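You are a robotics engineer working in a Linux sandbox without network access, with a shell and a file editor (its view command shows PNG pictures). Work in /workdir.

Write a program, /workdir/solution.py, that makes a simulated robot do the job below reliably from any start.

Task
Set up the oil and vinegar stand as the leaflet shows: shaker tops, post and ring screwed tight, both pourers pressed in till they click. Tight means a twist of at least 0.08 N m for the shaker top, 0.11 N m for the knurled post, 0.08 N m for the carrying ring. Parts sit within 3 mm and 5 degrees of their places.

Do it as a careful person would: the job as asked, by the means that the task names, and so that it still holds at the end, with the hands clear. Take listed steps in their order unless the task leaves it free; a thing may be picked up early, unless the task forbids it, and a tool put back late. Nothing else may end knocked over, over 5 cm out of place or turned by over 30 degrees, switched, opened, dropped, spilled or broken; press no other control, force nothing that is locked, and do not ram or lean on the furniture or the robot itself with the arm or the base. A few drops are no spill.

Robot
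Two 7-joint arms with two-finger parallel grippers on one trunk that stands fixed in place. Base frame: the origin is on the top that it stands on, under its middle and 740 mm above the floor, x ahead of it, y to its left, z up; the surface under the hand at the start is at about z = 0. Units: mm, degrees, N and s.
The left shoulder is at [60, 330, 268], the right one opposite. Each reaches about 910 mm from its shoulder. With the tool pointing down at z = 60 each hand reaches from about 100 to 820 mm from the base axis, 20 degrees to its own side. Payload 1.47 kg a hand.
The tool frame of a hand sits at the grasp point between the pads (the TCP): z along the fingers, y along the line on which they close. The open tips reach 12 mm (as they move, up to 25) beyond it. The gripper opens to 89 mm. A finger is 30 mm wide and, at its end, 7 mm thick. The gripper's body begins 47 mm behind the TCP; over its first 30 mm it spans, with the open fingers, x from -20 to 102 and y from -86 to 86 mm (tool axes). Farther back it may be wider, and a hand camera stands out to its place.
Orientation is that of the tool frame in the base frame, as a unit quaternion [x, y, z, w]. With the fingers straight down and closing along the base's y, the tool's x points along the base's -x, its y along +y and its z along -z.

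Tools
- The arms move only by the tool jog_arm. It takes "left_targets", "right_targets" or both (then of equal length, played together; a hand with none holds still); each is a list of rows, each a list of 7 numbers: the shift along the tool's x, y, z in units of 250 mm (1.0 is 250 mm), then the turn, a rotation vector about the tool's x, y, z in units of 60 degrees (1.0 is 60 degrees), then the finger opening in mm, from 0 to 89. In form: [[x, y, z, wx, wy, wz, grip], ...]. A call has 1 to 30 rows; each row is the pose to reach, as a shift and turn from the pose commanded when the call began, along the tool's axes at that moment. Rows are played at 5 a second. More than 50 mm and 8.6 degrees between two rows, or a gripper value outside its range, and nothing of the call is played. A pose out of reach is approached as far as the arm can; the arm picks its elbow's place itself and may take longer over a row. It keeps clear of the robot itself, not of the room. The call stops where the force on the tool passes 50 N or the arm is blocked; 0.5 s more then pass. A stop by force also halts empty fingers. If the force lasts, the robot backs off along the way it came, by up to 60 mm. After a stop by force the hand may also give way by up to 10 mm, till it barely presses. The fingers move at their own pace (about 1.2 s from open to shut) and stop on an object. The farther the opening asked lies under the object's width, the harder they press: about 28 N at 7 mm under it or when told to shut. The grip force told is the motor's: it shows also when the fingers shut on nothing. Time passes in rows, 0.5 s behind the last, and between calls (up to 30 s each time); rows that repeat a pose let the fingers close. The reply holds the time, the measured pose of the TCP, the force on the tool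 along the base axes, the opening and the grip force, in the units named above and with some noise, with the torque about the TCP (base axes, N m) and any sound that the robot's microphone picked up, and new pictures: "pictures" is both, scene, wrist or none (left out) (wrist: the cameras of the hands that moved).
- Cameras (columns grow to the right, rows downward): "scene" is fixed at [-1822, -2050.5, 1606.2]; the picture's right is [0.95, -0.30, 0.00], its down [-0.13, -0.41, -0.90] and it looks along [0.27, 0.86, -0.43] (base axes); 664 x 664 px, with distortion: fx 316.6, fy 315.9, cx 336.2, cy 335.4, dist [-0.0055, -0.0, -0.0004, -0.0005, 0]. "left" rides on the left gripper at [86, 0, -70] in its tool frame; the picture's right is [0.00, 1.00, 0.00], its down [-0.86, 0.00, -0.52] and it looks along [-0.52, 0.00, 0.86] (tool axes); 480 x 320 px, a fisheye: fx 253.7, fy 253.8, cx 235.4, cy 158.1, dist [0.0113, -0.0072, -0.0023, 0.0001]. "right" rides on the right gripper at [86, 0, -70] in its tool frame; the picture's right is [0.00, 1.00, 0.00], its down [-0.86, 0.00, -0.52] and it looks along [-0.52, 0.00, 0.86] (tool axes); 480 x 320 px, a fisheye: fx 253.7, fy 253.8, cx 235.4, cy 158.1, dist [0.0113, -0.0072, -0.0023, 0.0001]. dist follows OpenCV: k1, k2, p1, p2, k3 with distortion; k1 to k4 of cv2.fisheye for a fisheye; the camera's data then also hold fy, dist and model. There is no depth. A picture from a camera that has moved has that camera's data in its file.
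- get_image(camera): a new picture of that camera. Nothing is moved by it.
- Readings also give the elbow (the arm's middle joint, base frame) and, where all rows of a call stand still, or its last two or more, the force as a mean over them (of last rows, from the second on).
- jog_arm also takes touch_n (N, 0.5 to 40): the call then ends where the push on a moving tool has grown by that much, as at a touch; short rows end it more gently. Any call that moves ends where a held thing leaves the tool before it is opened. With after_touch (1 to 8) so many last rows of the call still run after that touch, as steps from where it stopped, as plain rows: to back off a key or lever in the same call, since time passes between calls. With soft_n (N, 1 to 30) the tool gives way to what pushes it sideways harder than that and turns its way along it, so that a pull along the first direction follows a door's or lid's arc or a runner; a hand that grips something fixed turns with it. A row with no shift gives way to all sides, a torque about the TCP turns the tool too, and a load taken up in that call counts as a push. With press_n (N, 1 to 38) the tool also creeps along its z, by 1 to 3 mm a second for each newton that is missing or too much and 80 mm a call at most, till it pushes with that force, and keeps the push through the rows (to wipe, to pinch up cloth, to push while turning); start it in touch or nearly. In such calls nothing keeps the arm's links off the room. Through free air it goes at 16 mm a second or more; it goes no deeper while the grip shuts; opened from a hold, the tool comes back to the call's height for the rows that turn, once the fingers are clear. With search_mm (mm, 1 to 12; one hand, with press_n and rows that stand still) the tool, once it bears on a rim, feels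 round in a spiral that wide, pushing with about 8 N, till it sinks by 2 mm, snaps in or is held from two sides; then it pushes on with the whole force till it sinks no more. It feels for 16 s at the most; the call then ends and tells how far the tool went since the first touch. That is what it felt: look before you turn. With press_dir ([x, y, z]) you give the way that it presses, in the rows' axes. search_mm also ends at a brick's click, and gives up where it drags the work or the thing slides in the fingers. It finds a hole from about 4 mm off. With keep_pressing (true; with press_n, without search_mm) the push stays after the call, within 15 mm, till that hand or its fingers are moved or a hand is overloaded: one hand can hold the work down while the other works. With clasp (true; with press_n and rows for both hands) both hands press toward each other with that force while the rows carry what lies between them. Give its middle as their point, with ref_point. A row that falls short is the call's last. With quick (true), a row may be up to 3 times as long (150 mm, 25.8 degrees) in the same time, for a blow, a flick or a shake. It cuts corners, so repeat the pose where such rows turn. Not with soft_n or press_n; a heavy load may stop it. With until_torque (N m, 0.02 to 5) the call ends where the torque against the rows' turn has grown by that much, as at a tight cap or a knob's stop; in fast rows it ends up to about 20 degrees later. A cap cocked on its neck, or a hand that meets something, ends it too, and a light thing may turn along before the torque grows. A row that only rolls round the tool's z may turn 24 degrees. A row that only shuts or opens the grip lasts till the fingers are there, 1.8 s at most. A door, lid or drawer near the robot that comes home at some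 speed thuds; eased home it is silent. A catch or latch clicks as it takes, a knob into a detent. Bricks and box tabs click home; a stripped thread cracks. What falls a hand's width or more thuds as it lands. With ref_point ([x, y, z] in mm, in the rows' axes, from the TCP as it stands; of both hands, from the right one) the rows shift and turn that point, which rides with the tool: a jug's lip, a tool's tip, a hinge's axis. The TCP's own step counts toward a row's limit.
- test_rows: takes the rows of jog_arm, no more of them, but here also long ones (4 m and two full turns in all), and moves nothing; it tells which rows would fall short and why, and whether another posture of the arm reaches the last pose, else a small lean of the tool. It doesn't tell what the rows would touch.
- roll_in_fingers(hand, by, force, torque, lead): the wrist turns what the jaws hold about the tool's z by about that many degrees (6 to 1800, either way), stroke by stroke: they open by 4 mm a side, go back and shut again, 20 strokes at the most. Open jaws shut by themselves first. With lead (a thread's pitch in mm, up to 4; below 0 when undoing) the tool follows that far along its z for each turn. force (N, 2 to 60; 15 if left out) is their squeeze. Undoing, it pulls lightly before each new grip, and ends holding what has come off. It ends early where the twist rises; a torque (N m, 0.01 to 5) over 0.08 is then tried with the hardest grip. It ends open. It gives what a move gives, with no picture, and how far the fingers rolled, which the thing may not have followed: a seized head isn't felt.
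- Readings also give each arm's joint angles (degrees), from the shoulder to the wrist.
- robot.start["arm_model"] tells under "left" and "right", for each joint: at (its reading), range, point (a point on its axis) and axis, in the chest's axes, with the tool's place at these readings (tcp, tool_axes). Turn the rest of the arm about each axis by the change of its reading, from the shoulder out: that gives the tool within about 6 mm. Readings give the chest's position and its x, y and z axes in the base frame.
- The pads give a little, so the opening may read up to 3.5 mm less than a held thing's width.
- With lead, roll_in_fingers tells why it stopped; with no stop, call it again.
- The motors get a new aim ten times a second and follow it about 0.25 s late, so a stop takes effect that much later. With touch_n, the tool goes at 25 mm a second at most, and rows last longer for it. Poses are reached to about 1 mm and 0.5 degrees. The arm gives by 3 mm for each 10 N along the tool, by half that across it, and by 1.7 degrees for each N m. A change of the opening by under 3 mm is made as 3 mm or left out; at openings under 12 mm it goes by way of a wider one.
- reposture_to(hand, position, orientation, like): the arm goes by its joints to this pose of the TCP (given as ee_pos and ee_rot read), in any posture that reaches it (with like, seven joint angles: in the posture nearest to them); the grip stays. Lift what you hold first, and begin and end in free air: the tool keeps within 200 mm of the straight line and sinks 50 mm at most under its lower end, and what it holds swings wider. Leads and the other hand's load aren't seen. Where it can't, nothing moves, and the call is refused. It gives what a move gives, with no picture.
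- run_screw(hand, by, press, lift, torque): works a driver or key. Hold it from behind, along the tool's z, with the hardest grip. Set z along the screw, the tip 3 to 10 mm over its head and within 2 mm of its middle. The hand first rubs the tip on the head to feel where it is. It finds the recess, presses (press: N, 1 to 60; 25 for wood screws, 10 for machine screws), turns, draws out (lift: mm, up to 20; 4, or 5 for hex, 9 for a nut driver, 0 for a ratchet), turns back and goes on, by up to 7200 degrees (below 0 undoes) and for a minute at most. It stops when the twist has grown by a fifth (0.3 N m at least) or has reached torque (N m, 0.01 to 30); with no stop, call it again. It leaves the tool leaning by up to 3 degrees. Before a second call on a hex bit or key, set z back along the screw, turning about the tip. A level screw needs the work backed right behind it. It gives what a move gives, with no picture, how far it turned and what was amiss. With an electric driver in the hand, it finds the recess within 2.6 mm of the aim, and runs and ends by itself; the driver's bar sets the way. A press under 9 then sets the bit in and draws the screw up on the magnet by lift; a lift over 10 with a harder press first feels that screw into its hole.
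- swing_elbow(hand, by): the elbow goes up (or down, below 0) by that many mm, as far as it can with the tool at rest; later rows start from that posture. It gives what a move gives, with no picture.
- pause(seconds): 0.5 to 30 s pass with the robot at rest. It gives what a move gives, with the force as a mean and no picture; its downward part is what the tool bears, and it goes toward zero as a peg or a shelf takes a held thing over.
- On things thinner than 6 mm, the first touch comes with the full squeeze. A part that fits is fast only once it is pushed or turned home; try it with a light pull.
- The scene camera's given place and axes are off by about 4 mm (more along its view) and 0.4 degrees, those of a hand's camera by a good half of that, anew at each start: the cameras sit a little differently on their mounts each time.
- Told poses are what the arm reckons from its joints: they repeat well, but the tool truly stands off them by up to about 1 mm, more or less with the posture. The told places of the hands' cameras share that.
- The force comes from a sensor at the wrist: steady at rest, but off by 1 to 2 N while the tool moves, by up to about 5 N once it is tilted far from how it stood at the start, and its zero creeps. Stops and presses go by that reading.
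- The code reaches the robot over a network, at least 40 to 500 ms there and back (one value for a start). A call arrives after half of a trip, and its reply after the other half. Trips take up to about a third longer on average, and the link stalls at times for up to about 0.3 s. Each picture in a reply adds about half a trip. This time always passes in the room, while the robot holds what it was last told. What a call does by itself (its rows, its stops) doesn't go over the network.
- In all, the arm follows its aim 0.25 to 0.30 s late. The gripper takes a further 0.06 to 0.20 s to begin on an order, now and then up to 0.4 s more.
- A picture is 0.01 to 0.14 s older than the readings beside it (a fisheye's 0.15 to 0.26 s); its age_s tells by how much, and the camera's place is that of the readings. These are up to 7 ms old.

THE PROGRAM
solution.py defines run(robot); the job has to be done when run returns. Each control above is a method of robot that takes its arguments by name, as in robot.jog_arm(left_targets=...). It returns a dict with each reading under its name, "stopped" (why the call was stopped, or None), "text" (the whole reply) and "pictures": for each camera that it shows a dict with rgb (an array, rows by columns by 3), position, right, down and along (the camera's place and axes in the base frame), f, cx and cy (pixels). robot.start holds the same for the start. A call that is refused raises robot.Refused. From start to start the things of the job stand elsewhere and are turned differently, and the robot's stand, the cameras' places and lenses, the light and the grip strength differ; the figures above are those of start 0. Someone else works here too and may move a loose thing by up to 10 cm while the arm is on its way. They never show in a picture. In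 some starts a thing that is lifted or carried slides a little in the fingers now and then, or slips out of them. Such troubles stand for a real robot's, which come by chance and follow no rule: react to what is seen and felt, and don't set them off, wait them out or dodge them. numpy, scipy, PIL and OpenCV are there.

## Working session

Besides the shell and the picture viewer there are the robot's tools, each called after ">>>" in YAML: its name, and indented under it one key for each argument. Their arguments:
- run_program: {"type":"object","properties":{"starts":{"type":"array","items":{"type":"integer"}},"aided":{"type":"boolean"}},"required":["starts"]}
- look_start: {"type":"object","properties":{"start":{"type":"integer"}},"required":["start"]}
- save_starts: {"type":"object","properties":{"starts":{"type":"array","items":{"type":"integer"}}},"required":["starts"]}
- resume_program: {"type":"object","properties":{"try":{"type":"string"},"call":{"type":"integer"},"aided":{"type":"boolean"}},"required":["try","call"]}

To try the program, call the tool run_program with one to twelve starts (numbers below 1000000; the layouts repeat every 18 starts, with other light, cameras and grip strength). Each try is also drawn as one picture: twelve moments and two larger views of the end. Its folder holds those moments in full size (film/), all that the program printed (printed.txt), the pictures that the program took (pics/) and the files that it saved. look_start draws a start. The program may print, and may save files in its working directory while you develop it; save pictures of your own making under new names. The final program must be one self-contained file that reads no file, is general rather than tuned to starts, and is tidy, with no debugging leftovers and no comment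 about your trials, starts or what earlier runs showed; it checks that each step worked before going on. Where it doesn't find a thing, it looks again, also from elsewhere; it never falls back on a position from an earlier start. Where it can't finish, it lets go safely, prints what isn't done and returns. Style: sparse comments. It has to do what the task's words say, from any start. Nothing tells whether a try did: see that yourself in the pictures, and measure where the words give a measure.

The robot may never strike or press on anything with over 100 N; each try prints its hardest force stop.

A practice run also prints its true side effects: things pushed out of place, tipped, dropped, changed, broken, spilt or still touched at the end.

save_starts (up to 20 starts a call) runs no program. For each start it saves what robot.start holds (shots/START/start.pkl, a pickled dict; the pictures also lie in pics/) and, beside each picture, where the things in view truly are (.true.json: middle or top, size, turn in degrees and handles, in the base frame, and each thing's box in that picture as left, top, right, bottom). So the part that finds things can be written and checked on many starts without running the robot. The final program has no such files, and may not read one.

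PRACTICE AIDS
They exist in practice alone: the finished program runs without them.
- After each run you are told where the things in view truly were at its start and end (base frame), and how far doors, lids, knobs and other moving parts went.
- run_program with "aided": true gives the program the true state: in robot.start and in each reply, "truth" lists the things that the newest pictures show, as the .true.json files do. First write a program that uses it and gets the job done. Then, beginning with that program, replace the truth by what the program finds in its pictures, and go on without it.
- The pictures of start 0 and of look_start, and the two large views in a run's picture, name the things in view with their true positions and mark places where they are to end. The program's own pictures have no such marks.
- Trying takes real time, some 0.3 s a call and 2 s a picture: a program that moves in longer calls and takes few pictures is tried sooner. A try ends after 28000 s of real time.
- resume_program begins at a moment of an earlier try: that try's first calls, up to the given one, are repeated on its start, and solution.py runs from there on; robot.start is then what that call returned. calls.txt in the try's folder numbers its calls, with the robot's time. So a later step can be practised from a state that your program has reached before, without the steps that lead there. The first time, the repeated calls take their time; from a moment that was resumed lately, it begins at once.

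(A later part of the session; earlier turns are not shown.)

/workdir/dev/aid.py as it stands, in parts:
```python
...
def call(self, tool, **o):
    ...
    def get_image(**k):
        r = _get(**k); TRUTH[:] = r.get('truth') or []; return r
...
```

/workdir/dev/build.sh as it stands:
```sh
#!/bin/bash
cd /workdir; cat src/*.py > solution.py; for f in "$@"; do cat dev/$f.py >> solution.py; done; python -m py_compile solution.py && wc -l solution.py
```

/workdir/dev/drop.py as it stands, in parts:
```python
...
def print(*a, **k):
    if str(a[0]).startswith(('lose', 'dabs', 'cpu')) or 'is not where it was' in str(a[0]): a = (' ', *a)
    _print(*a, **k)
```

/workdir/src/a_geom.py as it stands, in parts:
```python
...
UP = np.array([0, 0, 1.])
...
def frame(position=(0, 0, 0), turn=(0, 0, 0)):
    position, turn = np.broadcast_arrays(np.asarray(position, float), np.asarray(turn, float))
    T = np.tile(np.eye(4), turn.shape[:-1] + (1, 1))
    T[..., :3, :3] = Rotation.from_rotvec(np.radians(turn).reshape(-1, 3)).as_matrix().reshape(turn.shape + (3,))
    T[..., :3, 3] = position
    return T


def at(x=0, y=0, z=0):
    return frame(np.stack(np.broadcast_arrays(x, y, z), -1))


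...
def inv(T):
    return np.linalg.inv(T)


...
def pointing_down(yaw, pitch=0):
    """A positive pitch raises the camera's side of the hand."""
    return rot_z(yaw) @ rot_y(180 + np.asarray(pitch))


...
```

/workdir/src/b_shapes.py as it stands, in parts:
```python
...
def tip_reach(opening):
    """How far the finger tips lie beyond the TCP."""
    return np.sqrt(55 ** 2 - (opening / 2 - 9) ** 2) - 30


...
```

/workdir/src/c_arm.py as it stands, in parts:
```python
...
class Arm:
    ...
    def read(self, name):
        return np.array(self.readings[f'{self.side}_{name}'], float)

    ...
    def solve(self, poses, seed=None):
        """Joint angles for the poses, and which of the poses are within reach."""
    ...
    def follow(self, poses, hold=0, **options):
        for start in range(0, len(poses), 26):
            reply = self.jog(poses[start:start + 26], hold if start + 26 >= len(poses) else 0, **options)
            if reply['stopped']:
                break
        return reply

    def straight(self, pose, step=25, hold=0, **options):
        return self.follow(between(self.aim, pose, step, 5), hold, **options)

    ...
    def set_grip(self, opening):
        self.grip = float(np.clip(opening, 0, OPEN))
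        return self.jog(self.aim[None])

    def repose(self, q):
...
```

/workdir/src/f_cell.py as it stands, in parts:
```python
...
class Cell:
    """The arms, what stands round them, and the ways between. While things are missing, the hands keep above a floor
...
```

```bash
cd /workdir && grep -n get_image runs/062_start0/calls.txt | sed -n 27p; cat > dev/x_top.py <<'EOF'

np.set_printoptions(precision=1, suppress=True)
def run(robot):
    robot.start.update(robot.pause(seconds=.5))
    cell = Cell(robot); arm = cell.arms[0]
    def top():
        arm.call('pause', seconds=1)
        t = [t for t in robot.get_image(camera='left')['truth'] if 'top' in t['name'] and t['centre'][1] > 120]
        return np.array(t[0]['centre']), t[0]['tilt']
    c, tilt = top(); yaw = YAW
    def hand(c, p, p0):
        s = max(0, (15 * np.sin(np.radians(p0)) + 6 * np.cos(np.radians(p0)) + 2 - 9) / np.sin(np.radians(p0)))
        return frame(c) @ pointing_down(yaw, p) @ at(x=s, z=6 - tip_reach(32.8))
    first = True
    for p0, p1, h in TRIALS:
        if tilt < 10: p0, p1, h = 60, -38, None
        arm.set_grip(58); P = hand(c * [1, 1, 0] + 9 * UP, p0, p0)
        if first: arm.repose(arm.solve(at(z=100) @ P)[0][0]); first = False
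        arm.straight(at(z=50) @ P); arm.straight(P, step=5, touch_n=7); arm.set_grip(0); w = arm.width
        arm.straight(at(z=70) @ P); c = np.array([400, 330, 80.])
        arm.straight(hand(c, p0, p0)); arm.follow(np.array([hand(c, p, p0) for p in np.linspace(p0, p1, 24)]))
        r = arm.straight(hand(c * [1, 1, 0] + (h or 10) * UP, p1, p0), step=2, touch_n=4)
        z = (arm.pose @ inv(hand(np.zeros(3), p1, p0)))[2, 3]
        arm.set_grip(44); arm.straight(arm.aim @ at(z=-80)); t0 = tilt
        arm.straight(hand(c, 20, p0)); c, tilt = top(); print(t0, p0, p1, 'w', w, 'z %.1f' % z, bool(r['stopped']), '->', c, tilt)
        if 80 < tilt < 100:
            arm.set_grip(50); P = hand(c, 0, 1); arm.straight(P, step=5, touch_n=7); arm.set_grip(0); arm.straight(at(z=3) @ P)
            arm.straight(hand(c + 3 * UP, 40, 1)); arm.set_grip(50); arm.straight(hand(c + 70 * UP, 20, 1)); c, tilt = top()
YAW = 90
TRIALS = [(60, -30, None), (63, -30, None), (67, -30, None), (72, -30, None), (72, -40, None), (72, -50, None), (72, -50, None), (72, -58, None), (72, -58, None), (72, -63, None), (72, -63, None)]
EOF
python - <<'EOF'
exec(open('/workdir/dev/load.py').read())
print(pointing_down(90,60)[:3,:3])
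EOF
dev/build.sh x_top
```

```text
181:181 281.6 s get_image
[[-0.   -1.   -0.  ]
 [-0.5   0.   -0.87]
 [ 0.87  0.   -0.5 ]]
1764 solution.py
```

```bash
cd /workdir && sed -i 's/\[400, 330, 80.\]/[420, 410, 80.]/' dev/x_top.py && dev/build.sh x_top
```

```text
1764 solution.py
```

>>> resume_program:
  try: "062_start0"
  call: 181
  aided: true

```text
start 0: the program ran to its end; ended at 636 s after 164 calls; force stops 0; side effects: none; picture: runs/063_start0/film.png
truly, at the start (base frame, mm): salt shaker middle [272.0, 148.0, 29.0], turned -31.0 degrees; pepper shaker middle [229.0, -221.0, 29.0], turned 173.0 degrees; oil bottle middle [418.0, 136.0, 58.0], turned -130.0 degrees; vinegar bottle middle [149.0, 120.0, 58.0], turned -165.0 degrees; shaker top middle [257.0, -326.0, 9.0], turned 134.0 degrees; shaker top middle [180.0, -341.0, 9.0], turned -79.0 degrees; knurled post middle [368.0, -246.0, 75.0], turned -91.0 degrees; carrying ring middle [440.0, -21.0, 7.0], turned -56.0 degrees; pourer middle [125.0, -161.0, 11.0], turned 48.0 degrees; leaflet middle [635.0, -140.0, 133.0], turned -100.0 degrees; marble plinth middle [305.0, -50.0, 20.0], turned -90.0 degrees
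truly, at the end (base frame, mm): salt shaker middle [269.0, -5.0, 49.0], turned 1.0 degrees; pepper shaker middle [269.0, -95.0, 49.0], turned -180.0 degrees; oil bottle middle [418.0, 136.0, 58.0], turned -130.0 degrees; vinegar bottle middle [149.0, 120.0, 58.0], turned -165.0 degrees; shaker top middle [269.0, -5.0, 77.0], turned -143.0 degrees; shaker top middle [407.0, 426.0, 9.0], turned -178.0 degrees; knurled post middle [368.0, -246.0, 75.0], turned -91.0 degrees; carrying ring middle [440.0, -21.0, 7.0], turned -56.0 degrees; pourer middle [67.0, -185.0, 11.0], turned -88.0 degrees; meze plate middle [695.0, 470.0, 10.0], turned -115.0 degrees
180 60 -30 w 32.4 z 18.0 True -> [420. 407.  17.] 90
180 63 -30 w 32.8 z 18.0 True -> [427. 433.   9.] 180
180 67 -30 w 32.8 z 18.0 True -> [416. 434.   9.] 180
180 72 -30 w 32.8 z 17.5 True -> [417. 439.   9.] 180
180 72 -40 w 32.4 z 20.6 True -> [421. 437.   9.] 180
180 72 -50 w 32.4 z 26.5 True -> [427. 443.   9.] 180
180 72 -50 w 32.8 z 26.7 True -> [424. 437.   9.] 180
180 72 -58 w 32.8 z 44.2 True -> [411. 439.   9.] 180
180 72 -58 w 32.8 z 42.9 True -> [385. 470.   9.] 0
0 60 -38 w 32.4 z 20.6 True -> [421. 394.   9.] 180
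180 72 -63 w 32.8 z 57.1 True -> [407. 426.   9.] 180
```

```bash
cd /workdir && python - <<'EOF'
s=open('/workdir/dev/x_top.py').read()
s=s[:s.index('TRIALS = [')]+'TRIALS = [(70, -20, None)] * 4 + [(70, -19, None)] * 3 + [(70, -21, None)] * 3 + [(70, -17, None)] * 2 + [(60, -30, None)] * 3\n'
open('/workdir/dev/x_top.py','w').write(s)
EOF
dev/build.sh x_top
```

```text
1764 solution.py
```

>>> resume_program:
  try: "062_start0"
  call: 181
  aided: true

```text
start 0: the program ran to its end; ended at 841 s after 277 calls; force stops 0; side effects: none; picture: runs/064_start0/film.png
truly, at the start (base frame, mm): salt shaker middle [272.0, 148.0, 29.0], turned -31.0 degrees; pepper shaker middle [229.0, -221.0, 29.0], turned 173.0 degrees; oil bottle middle [418.0, 136.0, 58.0], turned -130.0 degrees; vinegar bottle middle [149.0, 120.0, 58.0], turned -165.0 degrees; shaker top middle [257.0, -326.0, 9.0], turned 134.0 degrees; shaker top middle [180.0, -341.0, 9.0], turned -79.0 degrees; knurled post middle [368.0, -246.0, 75.0], turned -91.0 degrees; carrying ring middle [440.0, -21.0, 7.0], turned -56.0 degrees; pourer middle [125.0, -161.0, 11.0], turned 48.0 degrees; leaflet middle [635.0, -140.0, 133.0], turned -100.0 degrees; marble plinth middle [305.0, -50.0, 20.0], turned -90.0 degrees
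truly, at the end (base frame, mm): salt shaker middle [269.0, -5.0, 49.0], turned 1.0 degrees; pepper shaker middle [269.0, -95.0, 49.0], turned -180.0 degrees; oil bottle middle [418.0, 136.0, 58.0], turned -130.0 degrees; vinegar bottle middle [149.0, 120.0, 58.0], turned -165.0 degrees; shaker top middle [269.0, -5.0, 77.0], turned -143.0 degrees; shaker top middle [413.0, 437.0, 9.0], turned 167.0 degrees; knurled post middle [368.0, -246.0, 75.0], turned -91.0 degrees; carrying ring middle [440.0, -21.0, 7.0], turned -56.0 degrees; pourer middle [67.0, -185.0, 11.0], turned -88.0 degrees; meze plate middle [695.0, 470.0, 10.0], turned -115.0 degrees
180 70 -20 w 32.4 z 16.1 True -> [420. 409.  17.] 90
180 70 -20 w 32.4 z 16.1 True -> [423. 433.   9.] 180
180 70 -20 w 32.8 z 15.8 True -> [423. 409.  17.] 90
180 70 -20 w 32.4 z 15.2 True -> [420. 410.  17.] 90
180 70 -19 w 32.4 z 16.2 True -> [420. 410.  17.] 90
180 70 -19 w 32.4 z 14.7 True -> [420. 409.  17.] 90
180 70 -19 w 32.4 z 15.9 True -> [419. 409.  17.] 90
180 70 -21 w 32.4 z 16.1 True -> [423. 433.   9.] 180
180 70 -21 w 32.8 z 14.9 True -> [418. 431.   9.] 180
180 70 -21 w 32.4 z 15.0 True -> [421. 432.   9.] 180
180 70 -17 w 32.8 z 16.3 True -> [421. 431.   9.] 180
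180 70 -17 w 32.4 z 16.4 True -> [420. 432.   9.] 180
180 60 -30 w 32.4 z 18.3 True -> [421. 410.  17.] 90
180 60 -30 w 32.4 z 18.4 True -> [428. 433.   9.] 180
180 60 -30 w 32.8 z 18.4 True -> [413. 437.   9.] 180
```

```bash
cd /workdir && ls && ls src dev && wc -l src/*.py && cat dev/build.sh
```

```text
__pycache__
dev
pics
runs
shots
solution.py
src
start0
dev:
aid.py
aid_detect.py
base.py
bias.py
build.sh
c84.py
cal.py
cam.py
cap.py
colours.py
crop.py
det.py
detplot.py
dims.py
dims2.py
dims3.py
drag.py
drop.py
e1.py
evalfit.py
ex.py
feas.py
final.py
fing.py
first.py
grid.py
inhand.py
joint.py
kin.py
last.sh
load.py
log.sh
lost.py
margins.py
mat.py
mc.py
mk.sh
mkresume.py
mont.py
recal.py
refind.py
refinds.py
replay.py
resid.py
restudy.py
resume.py
setup.py
show.py
slide.py
slide2.py
slides.py
solution_v12.py
solution_v13.py
studyshow.py
survey.py
t1.py
t2.py
t3.py
t4.py
t5.py
t6.py
t7.py
t8.py
tops.py
truthpose.py
why.py
world.py
x_ring.py
x_top.py

src:
a_geom.py
b_shapes.py
c_arm.py
d_view.py
e_parts.py
f_cell.py
g_find.py
h_sight.py
j_job.py
   81 src/a_geom.py
  221 src/b_shapes.py
  185 src/c_arm.py
  159 src/d_view.py
  105 src/e_parts.py
  257 src/f_cell.py
  122 src/g_find.py
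  246 src/h_sight.py
  358 src/j_job.py
 1734 total
#!/bin/bash
cd /workdir; cat src/*.py > solution.py; for f in "$@"; do cat dev/$f.py >> solution.py; done; python -m py_compile solution.py && wc -l solution.py
```

```bash
cd /workdir && cat src/j_job.py
```

```text
# ---------------------------------------------------------------- the job

TIGHT, RUN_IN, PUTS, PATIENCE = .2, 24, 3, 3600
# Places to try round a seat: along the camera's line of sight, where the picture tells least, and across it.
DABS = sorted(((u, v, 0) for u in np.arange(-4.5, 5, 1.5) for v in np.arange(-3, 4, 1.5) if u * u + 2 * v * v < 21),
              key=lambda dab: dab[0] ** 2 + 2 * dab[1] ** 2)


class Job:
    def __init__(self, robot):
        self.cell = Cell(robot)
        self.sight = Sight(self.cell)
        plinth = self.plinth = Thing('plinth', PLINTH)
        shakers = [Shaker('salt shaker', plinth, at(*SQUARE_SEATS[0], 20)),
                   Shaker('pepper shaker', plinth, at(*SQUARE_SEATS[1], 20), BLACK)]
        bottles = [Bottle('oil bottle', plinth, at(*ROUND_SEATS[0], 20), GREEN),
                   Bottle('vinegar bottle', plinth, at(*ROUND_SEATS[1], 20), RED)]
        post = Post('knurled post', plinth, at(*STUD, 20))
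        self.parts = [*shakers, *(Top('shaker top', shaker, at(z=48)) for shaker in shakers),
                      post, Ring('carrying ring', post, at(z=130)),
                      *bottles, *(Pourer('pourer', bottle, at(z=100)) for bottle in bottles)]
        self.cell.things = [plinth, Leaflet('leaflet', Leaflet.solids), Block('block', Block.solids),
                            *sorted(self.parts, key=lambda part: -np.prod(part.high - part.low))]
        self.stops, self.puts = None, 0

    def seats(self, part):
        pose = part.base.pose @ part.seat @ at(z=part.travel)
        pose[:3, :3] = self.plinth.pose[:3, :3]
        return pose @ rot_z(part.spins)

    def is_seated(self, part):
        off, slack = inv(self.seats(part)[0]) @ part.pose, 2 if part.home or part.turned > 200 else 1
        return (length(off[:2, 3]) < 2.8 * slack and -part.travel - 6 < off[2, 3] < 2.8 * slack
                and angle_between(off[:3, 2], UP) < 4 * slack)

    def check_stand(self, view):
        plinth = self.plinth
        if plinth.pose is None:
            raise Trouble('the stand was moved')
        plinth.pose = at(z=-plinth.pose[2, 3]) @ plinth.pose
        if self.sight.refit(plinth, view, [3, 3, .3, 0, 0, 2]) < SEEN:
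            raise self.sight.lose(plinth)

    def plan_grasp(self, part):
        """A grasp on the part or its loose twin, and the places to set it down at if that grasp cannot fit it."""
        cell, seats = self.cell, self.seats(part)
        for detour in False, True:
            for twin in (each for each in self.parts if each.name == part.name and each.host is None):
                part.trade_places(twin)
                plan, stops = cell.plan_detour(part, seats) if detour else (cell.plan_pick(part, seats, part.holds[:1]), None)
                if plan:
                    return plan, stops
                part.trade_places(twin)
        try:
            self.drag_out(part)
        finally:
            self.sight.lose(part)
        raise Trouble(f'no way to take hold of the {part.name} where it lay')

    def drag_out(self, part):
        (cost, arm, pose, joints, *_), shift = self.cell.plan_drag(part)
        if np.isinf(cost):
            return
        part.handled = True
        arm.set_grip(0)
        self.cell.take_turn(arm, joints)
        if any(arm.straight(each, step=4, touch_n=4)['stopped'] for each in (pose, at(z=-15) @ pose)):
            arm.straight(shift @ arm.aim, step=2, press_n=4, press_dir=(-arm.aim[2, :3]).tolist())
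        arm.straight(arm.aim @ at(z=-HOVER), step=10)

    def pick(self, part, plan):
        cell, sight, arm, hold = self.cell, self.sight, plan.arm, plan.hold
        held, before = inv(part.pose) @ plan.pose, part.middle
        arm.set_grip(plan.opening)
        cell.take_turn(arm, plan.joints)
        view = sight.look(arm)
        if len(cell.found()) < len(cell.things):
            return
        for thing in cell.things:
            if thing is not part and thing.host is None and thing.distance(before) < 80:
                sight.refit(thing, view, [2, 2, 0, 0, 0, 2])
        if isinstance(part, Top) and (part.handled or part.pose[2, 2] < .9) and sight.turn_over(part, view):
            return
        upright, cornered = abs(part.pose[2, 2]) > .9, isinstance(part, Shaker)
        restarts = frame(before) @ rot_z([0, 30, -30] if upright and cornered else [0]) @ frame(-before)
        if not sight.refit(part, view, [4, 4, 0, 0, 0, 6 * (cornered or not upright)], restarts=restarts) > SEEN:
            raise sight.lose(part)
        pose = part.pose @ held
        if length(part.middle - before) > 12 or length(turn_of(inv(plan.pose) @ pose)) > 15:
            return
        if np.isinf(cell.rate(arm, pose[None], pose[None] @ at(z=-HOVER), plan.opening)[1][0]):
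            return
        part.handled = True
        arm.straight(pose @ at(z=-HOVER + 15))
        if arm.straight(pose, step=5, touch_n=7)['stopped']:
            raise sight.lose(part)
        arm.set_grip(0)
        if abs(arm.width - hold.width) > 3.5:
            raise sight.lose(part)
        arm.load, arm.hold, arm.held_width, arm.grasp = part, hold, arm.width, inv(held)
        part.taken, part.host, part.local, part.turned, part.home = part.pose, arm, inv(held), 0, False
        arm.straight(at(z=RISE) @ arm.aim, step=5)

    def bring_over(self, arm, seats):
        """Brings the part in the hand over one of the seats. Returns that seat's number and a picture from there."""
        part = arm.load
        part.local = arm.grasp
        plan = self.cell.plan_place(arm, part, seats, inv(part.local), arm.hold)
        if np.isinf(plan.cost):
            self.puts = PUTS
            raise Trouble(f'the {part.name} cannot be put down with this grasp')
        chosen = length((seats - plan.pose @ part.local).reshape(-1, 16)).argmin()
        self.cell.take_turn(arm, plan.joints)
        view = self.sight.look(arm)
        pads, sideways = arm.pose @ at(z=tip_reach(arm.width) - arm.hold.depth), np.cross(arm.pose[:3, 1], UP)
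        slides = [frame(aside * sideways - down * UP) for aside in (-8, 0, 8) for down in (3, 11)]
        support = self.sight.refit(part, view, [1.6 - abs(arm.pose[2, 2]), .3, 2, .3, 3, .5], pads, slides, [5, .3, 5, .3, 6, .5])
        if support < SEEN - .1 and self.puts <= PUTS:
            self.puts = PUTS
            raise Trouble(f'the {part.name} does not sit in the hand as meant')
        return chosen, view

    def lower(self, arm, seat, entry, beyond=8):
        """Lowers the part till it touches, slowly from the height entry above the seat on.
        Returns how high it stands then, if it has not slid down in the fingers."""
        target = seat @ inv(arm.load.local)
        if length((arm.aim - target)[:2, 3]) > .1:
            arm.straight(at(z=entry + 12) @ target, step=10)
        if not arm.straight(at(z=entry + 5) @ target, step=4, touch_n=7)['stopped']:
            lag = (arm.aim - arm.pose)[:3, 3] * [1, 1, 0]
            if not arm.straight(at(*lag - beyond * UP) @ target, step=1.5, touch_n=5)['stopped']:
                raise Trouble(f'the {arm.load.name} met no seat')
        return (arm.pose @ arm.grasp - seat)[2, 3]

    def dab_in(self, arm, seat, eye):
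        """Dabs the part down round its seat till one dab proves clearly lower than the rim, then round that one."""
        overlap, toward = arm.load.overlap, seat[:3, 3] - eye
        shifts = at(*(rot_z(np.degrees(np.arctan2(toward[1], toward[0])))[:3, :3] @ np.transpose(DABS)))
        slid = max(0, (arm.pose @ arm.grasp - arm.load.pose)[2, 3])
        spots, tried, heights, entered = list(shifts @ seat), [], [], False
        while spots:
            tried.append(spots.pop(0))
            heights.append(self.lower(arm, tried[-1], overlap))
            if not entered and min(heights) < np.clip(max(heights), overlap, overlap + slid + 2) - .45 * overlap:
                entered, spots = True, list(shifts[:9] @ tried[np.argmin(heights)])
            if entered and heights[-1] < min(heights) + 1:
                return
            arm.straight(at(z=overlap + 3) @ arm.aim, step=10)
        raise Trouble(f'the {arm.load.name} does not go in')

    def let_go(self, arm, host, pose):
        part, arm.load = arm.load, None
        part.host = host
        part.pose = pose
        arm.set_grip(arm.held_width + 10)
        arm.straight(arm.aim @ at(z=-HOVER))

    def put(self, arm):
        part, base = arm.load, arm.load.base
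        chosen, view = self.bring_over(arm, self.seats(part))
        self.check_stand(view)
        if base is not self.plinth and not self.sight.refit(base, view, [.7, .7, 0, 0, 0, 1.5], restarts=()) > SEEN:
            raise Trouble(f'the {base.name} is not seen in its place')
        seat = self.seats(part)[chosen]
        self.dab_in(arm, seat, view.eye)
        if (part.pose - seat)[2, 3] > 2.3:
            arm.jog(arm.aim[None], hold=4, press_n=9, press_dir=(-arm.aim[2, :3]).tolist())
        self.let_go(arm, base, seat)
        self.check_seated(arm, part)

    def check_seated(self, arm, part):
        view, meant = self.sight.look(arm), part.local
        self.check_stand(view)
        if self.sight.refit(part, view, [.7, .7, 2, 1, 1, 2], part.pose, restarts=()) < SEEN or not self.is_seated(part):
            raise self.sight.lose(part)
        part.local = meant

    def reach_down(self, part, opening):
        """Brings a hand just above the seated part. Returns the arm, the grip pose, its roll and all the free rolls."""
        hold, ring = part.finish, isinstance(part, Ring)
        from_above = hold.spot @ pointing_down(0) @ at(z=hold.depth - tip_reach(hold.width))
        arm, rolls, joints = self.cell.plan_strokes(part.pose @ from_above, opening, 180 if ring else 48)
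        first = np.argmax(rolls % 180 == 0) if ring else 0 if part.turns else len(rolls) // 2
        arm.set_grip(opening)
        self.cell.take_turn(arm, joints[first])
        view, place = self.sight.look(arm), part.local[:3, 3]
        self.check_stand(view)
        if self.sight.refit(part, view, [1.2, 1.2, 0, 0, 0, 3 * ring], restarts=()) < SEEN:
            raise self.sight.lose(part)
        grip = part.pose @ from_above
        part.local[:3, 3] = place
        arm.straight(grip @ rot_z(rolls[first]) @ at(z=-45))
        if arm.straight(grip @ rot_z(rolls[first]), step=5, touch_n=7)['stopped']:
            raise Trouble(f'the hand met something at the {part.name}')
        return arm, grip, rolls[first], rolls

    def press(self, part):
        """Presses on the collar with the finger tips, astride the spout, till it clicks."""
        arm = self.reach_down(part, part.finish.width)[0]
        start, zero, arm.heard = arm.aim, arm.read('wrist_force'), ''
        for depth in np.arange(4, 40, 1.5):
            arm.straight(start @ at(z=depth))
            force = arm.read('wrist_force') - zero
            if 'snap' in arm.heard or force[2] > 41:
                break
            start = at(*.15 * force[:2]) @ start
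        if 'snap' in arm.heard:
            part.local, part.home = part.local @ at(z=-part.travel), True
        arm.straight(start @ at(z=-HOVER), step=10)
        self.check_seated(arm, part)
        if not part.home:
            raise Trouble('the pourer does not click')

    def screw(self, part):
        ring, width, total = isinstance(part, Ring), part.finish.width, 360 * part.turns
        opening, before = 56 if ring else width + 12, part.turned
        arm, grip, roll, rolls = self.reach_down(part, opening)
        if ring and not part.turned:
            roll = self.square_up(arm, part, grip, roll, rolls)
        for _ in range(30):
            zero, idle = arm.read('wrist_force'), arm.read('wrist_torque')[2]
            arm.set_grip(0)
            if abs(arm.width - width) > 3.5:
                raise self.sight.lose(part)
            grip = at(*.1 * (arm.read('wrist_force') - zero)[:2]) @ grip
            span = rolls[-1] - roll
            fast = np.clip(total - 60 - part.turned, 0, span)
            angles = np.r_[np.linspace(0, fast, int(fast / 22) + 2), np.linspace(fast, span, int((span - fast) / 4) + 2)]
            angles = np.unique(angles)[1:]
            sunk = (np.minimum(part.turned + angles, total) - min(part.turned, total)) * part.travel / total
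            reply = arm.follow(grip @ rot_z(roll + angles) @ at(z=sunk), until_torque=TIGHT)
            tight = reply['stopped'] or arm.read('wrist_torque')[2] - idle > .8 * TIGHT
            done = (turn_of(inv(grip @ rot_z(roll)) @ arm.pose)[2] + 10) % 360 - 10
            sunk = np.interp(done, angles, sunk)
            part.turned += done
            part.local = part.local @ rot_z(-done) @ at(z=-sunk)
            grip = grip @ at(z=sunk)
            arm.set_grip(opening)
            if tight or part.turned > total + 400:
                break
            roll = arm.roll(grip, roll + done, rolls[0] + (roll + done - rolls[0]) % 180 * ring)
        # A stop that comes too soon counts only if a new grip meets it again.
        part.home = bool(tight) and (part.turned > total - 100 or before > max(total / 2, part.turned - 30))
        arm.straight(arm.aim @ at(z=-HOVER))
        if not tight:
            raise self.sight.lose(part)
        self.check_seated(arm, part)
        if not part.home:
            raise Trouble(f'the {part.name} is not yet tight')

    def square_up(self, arm, ring, grip, roll, rolls):
        """The ring ends a little past whole turns from where its thread takes, and the thread takes anew only after a
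        forward turn. So the ring is eased up and turned forward into line with the stand. Returns the hand's roll."""
        in_line = roll + (turn_of(inv(self.plinth.pose) @ ring.pose)[2] - 3) % 180 + np.array([-180, 0, 180])
        in_line = in_line[(in_line >= rolls[0] + RUN_IN) & (in_line < rolls[-1])]
        if not len(in_line):
            return roll
        goal, raised = in_line[np.abs(in_line - roll).argmin()], grip @ at(z=-3.4)
        arm.set_grip(0)
        arm.straight(raised @ rot_z(roll), step=.35)
        arm.roll(raised, arm.roll(raised, roll, goal - RUN_IN), goal)
        arm.straight(grip @ rot_z(goal) @ at(z=.4), step=.7)
        ring.local = ring.local @ rot_z(roll - goal)
        return goal

    def set_down(self, arm):
        part, stop = arm.load, self.stops[self.bring_over(arm, self.stops)[0]]
        self.lower(arm, stop, 0, 25)
        self.let_go(arm, None, stop)
        if self.puts > PUTS:
            self.sight.lose(part)

    def advance(self, part):
        """Does the next thing that the part needs."""
        cell = self.cell
        self.sight.search()
        if isinstance(part.host, Arm):
            self.puts += 1
            if self.puts > PUTS:
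                self.stops = cell.resting_places(part)
            self.put(part.host) if self.stops is None else self.set_down(part.host)
        elif part.host is None and self.is_seated(part):
            part.ride_on(part.base)
            part.local[:3] = (part.seat @ at(z=part.travel * (not part.turned)) @ rot_z(turn_of(part.local)[2]))[:3]
        elif part.host is None:
            (plan, self.stops), self.puts = self.plan_grasp(part), 0
            self.pick(part, plan)
        elif not part.done:
            self.screw(part) if part.turns else self.press(part)

    def inspect(self):
        """Looks over the finished stand; a part that two pictures miss is given up. Tells whether all is there."""
        sight, misses = self.sight, dict.fromkeys(self.parts, 0)
        sight.search()
        sight.prior, sight.seen = around(self.plinth.middle, 90), 0 * sight.seen
        for _ in range(4):
            view = sight.look_round()
            self.check_stand(view)
            for part in list(misses):
                support = sight.refit(part, view, [.3, .3, .3, 0, 0, 0], restarts=())
                misses[part] += support < SEEN - .1
                if support >= SEEN - .1:
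                    del misses[part]
            if not misses:
                return True
        if max(misses.values()) > 1:
            raise sight.lose(max(misses, key=misses.get))
        return False

    def back_off(self, arm):
        arm.call('pause', seconds=1)
        if arm.lost_load():
            self.sight.lose(arm.load)
            arm.load = None
        if arm.load is None and arm.read('finger_force') > 5:
            arm.set_grip(arm.width + 12)
        if self.cell.gaps(arm, arm.joints[None], arm.width, arm.load_balls())[0] < 15 or arm.pose[2, 3] < 150:
            arm.straight(at(z=RISE) @ arm.aim if arm.load else arm.aim @ at(z=-40))

    def fold_arms(self):
        for arm in self.cell.arms:
            arm.straight(at(z=max(0, 340 - arm.aim[2, 3])) @ arm.aim, step=40)
        self.cell.floor = 265
        for arm in self.cell.arms:
            self.cell.travel(arm, FOLDED)
            self.sight.study(self.sight.look(arm))

    def attempt(self, action, *arguments):
        try:
            return action(*arguments)
        except Trouble as trouble:
            print(trouble)
            self.cell.doubt += 2
            for arm in self.cell.arms if action != self.back_off else ():
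                self.attempt(self.back_off, arm)

    def run(self):
        cell, tries = self.cell, Counter()
        self.attempt(self.fold_arms)
        while cell.readings['clock'] < PATIENCE:
            part = next((part for part in [arm.load for arm in cell.arms] + self.parts if part and not part.done), None)
            cell.doubt *= part in tries
            tries[part] += 1
            if tries[part] > (24 if part else 3) or not part and self.attempt(self.inspect):
                break
            if part:
                self.attempt(self.advance, part)
        for arm in cell.arms:
            if arm.load:
                self.stops, self.puts, cell.floor = cell.resting_places(arm.load), PUTS + 1, 0
                any(self.attempt(self.set_down, arm) for _ in range(4) if arm.load)
            self.attempt(cell.travel, arm, arm.parked)
        undone = [part.name for part in self.parts if not part.done]
        print('Not done: ' + ', '.join(undone) if undone else 'The stand is set up.')


def run(robot):
    Job(robot).run()
```

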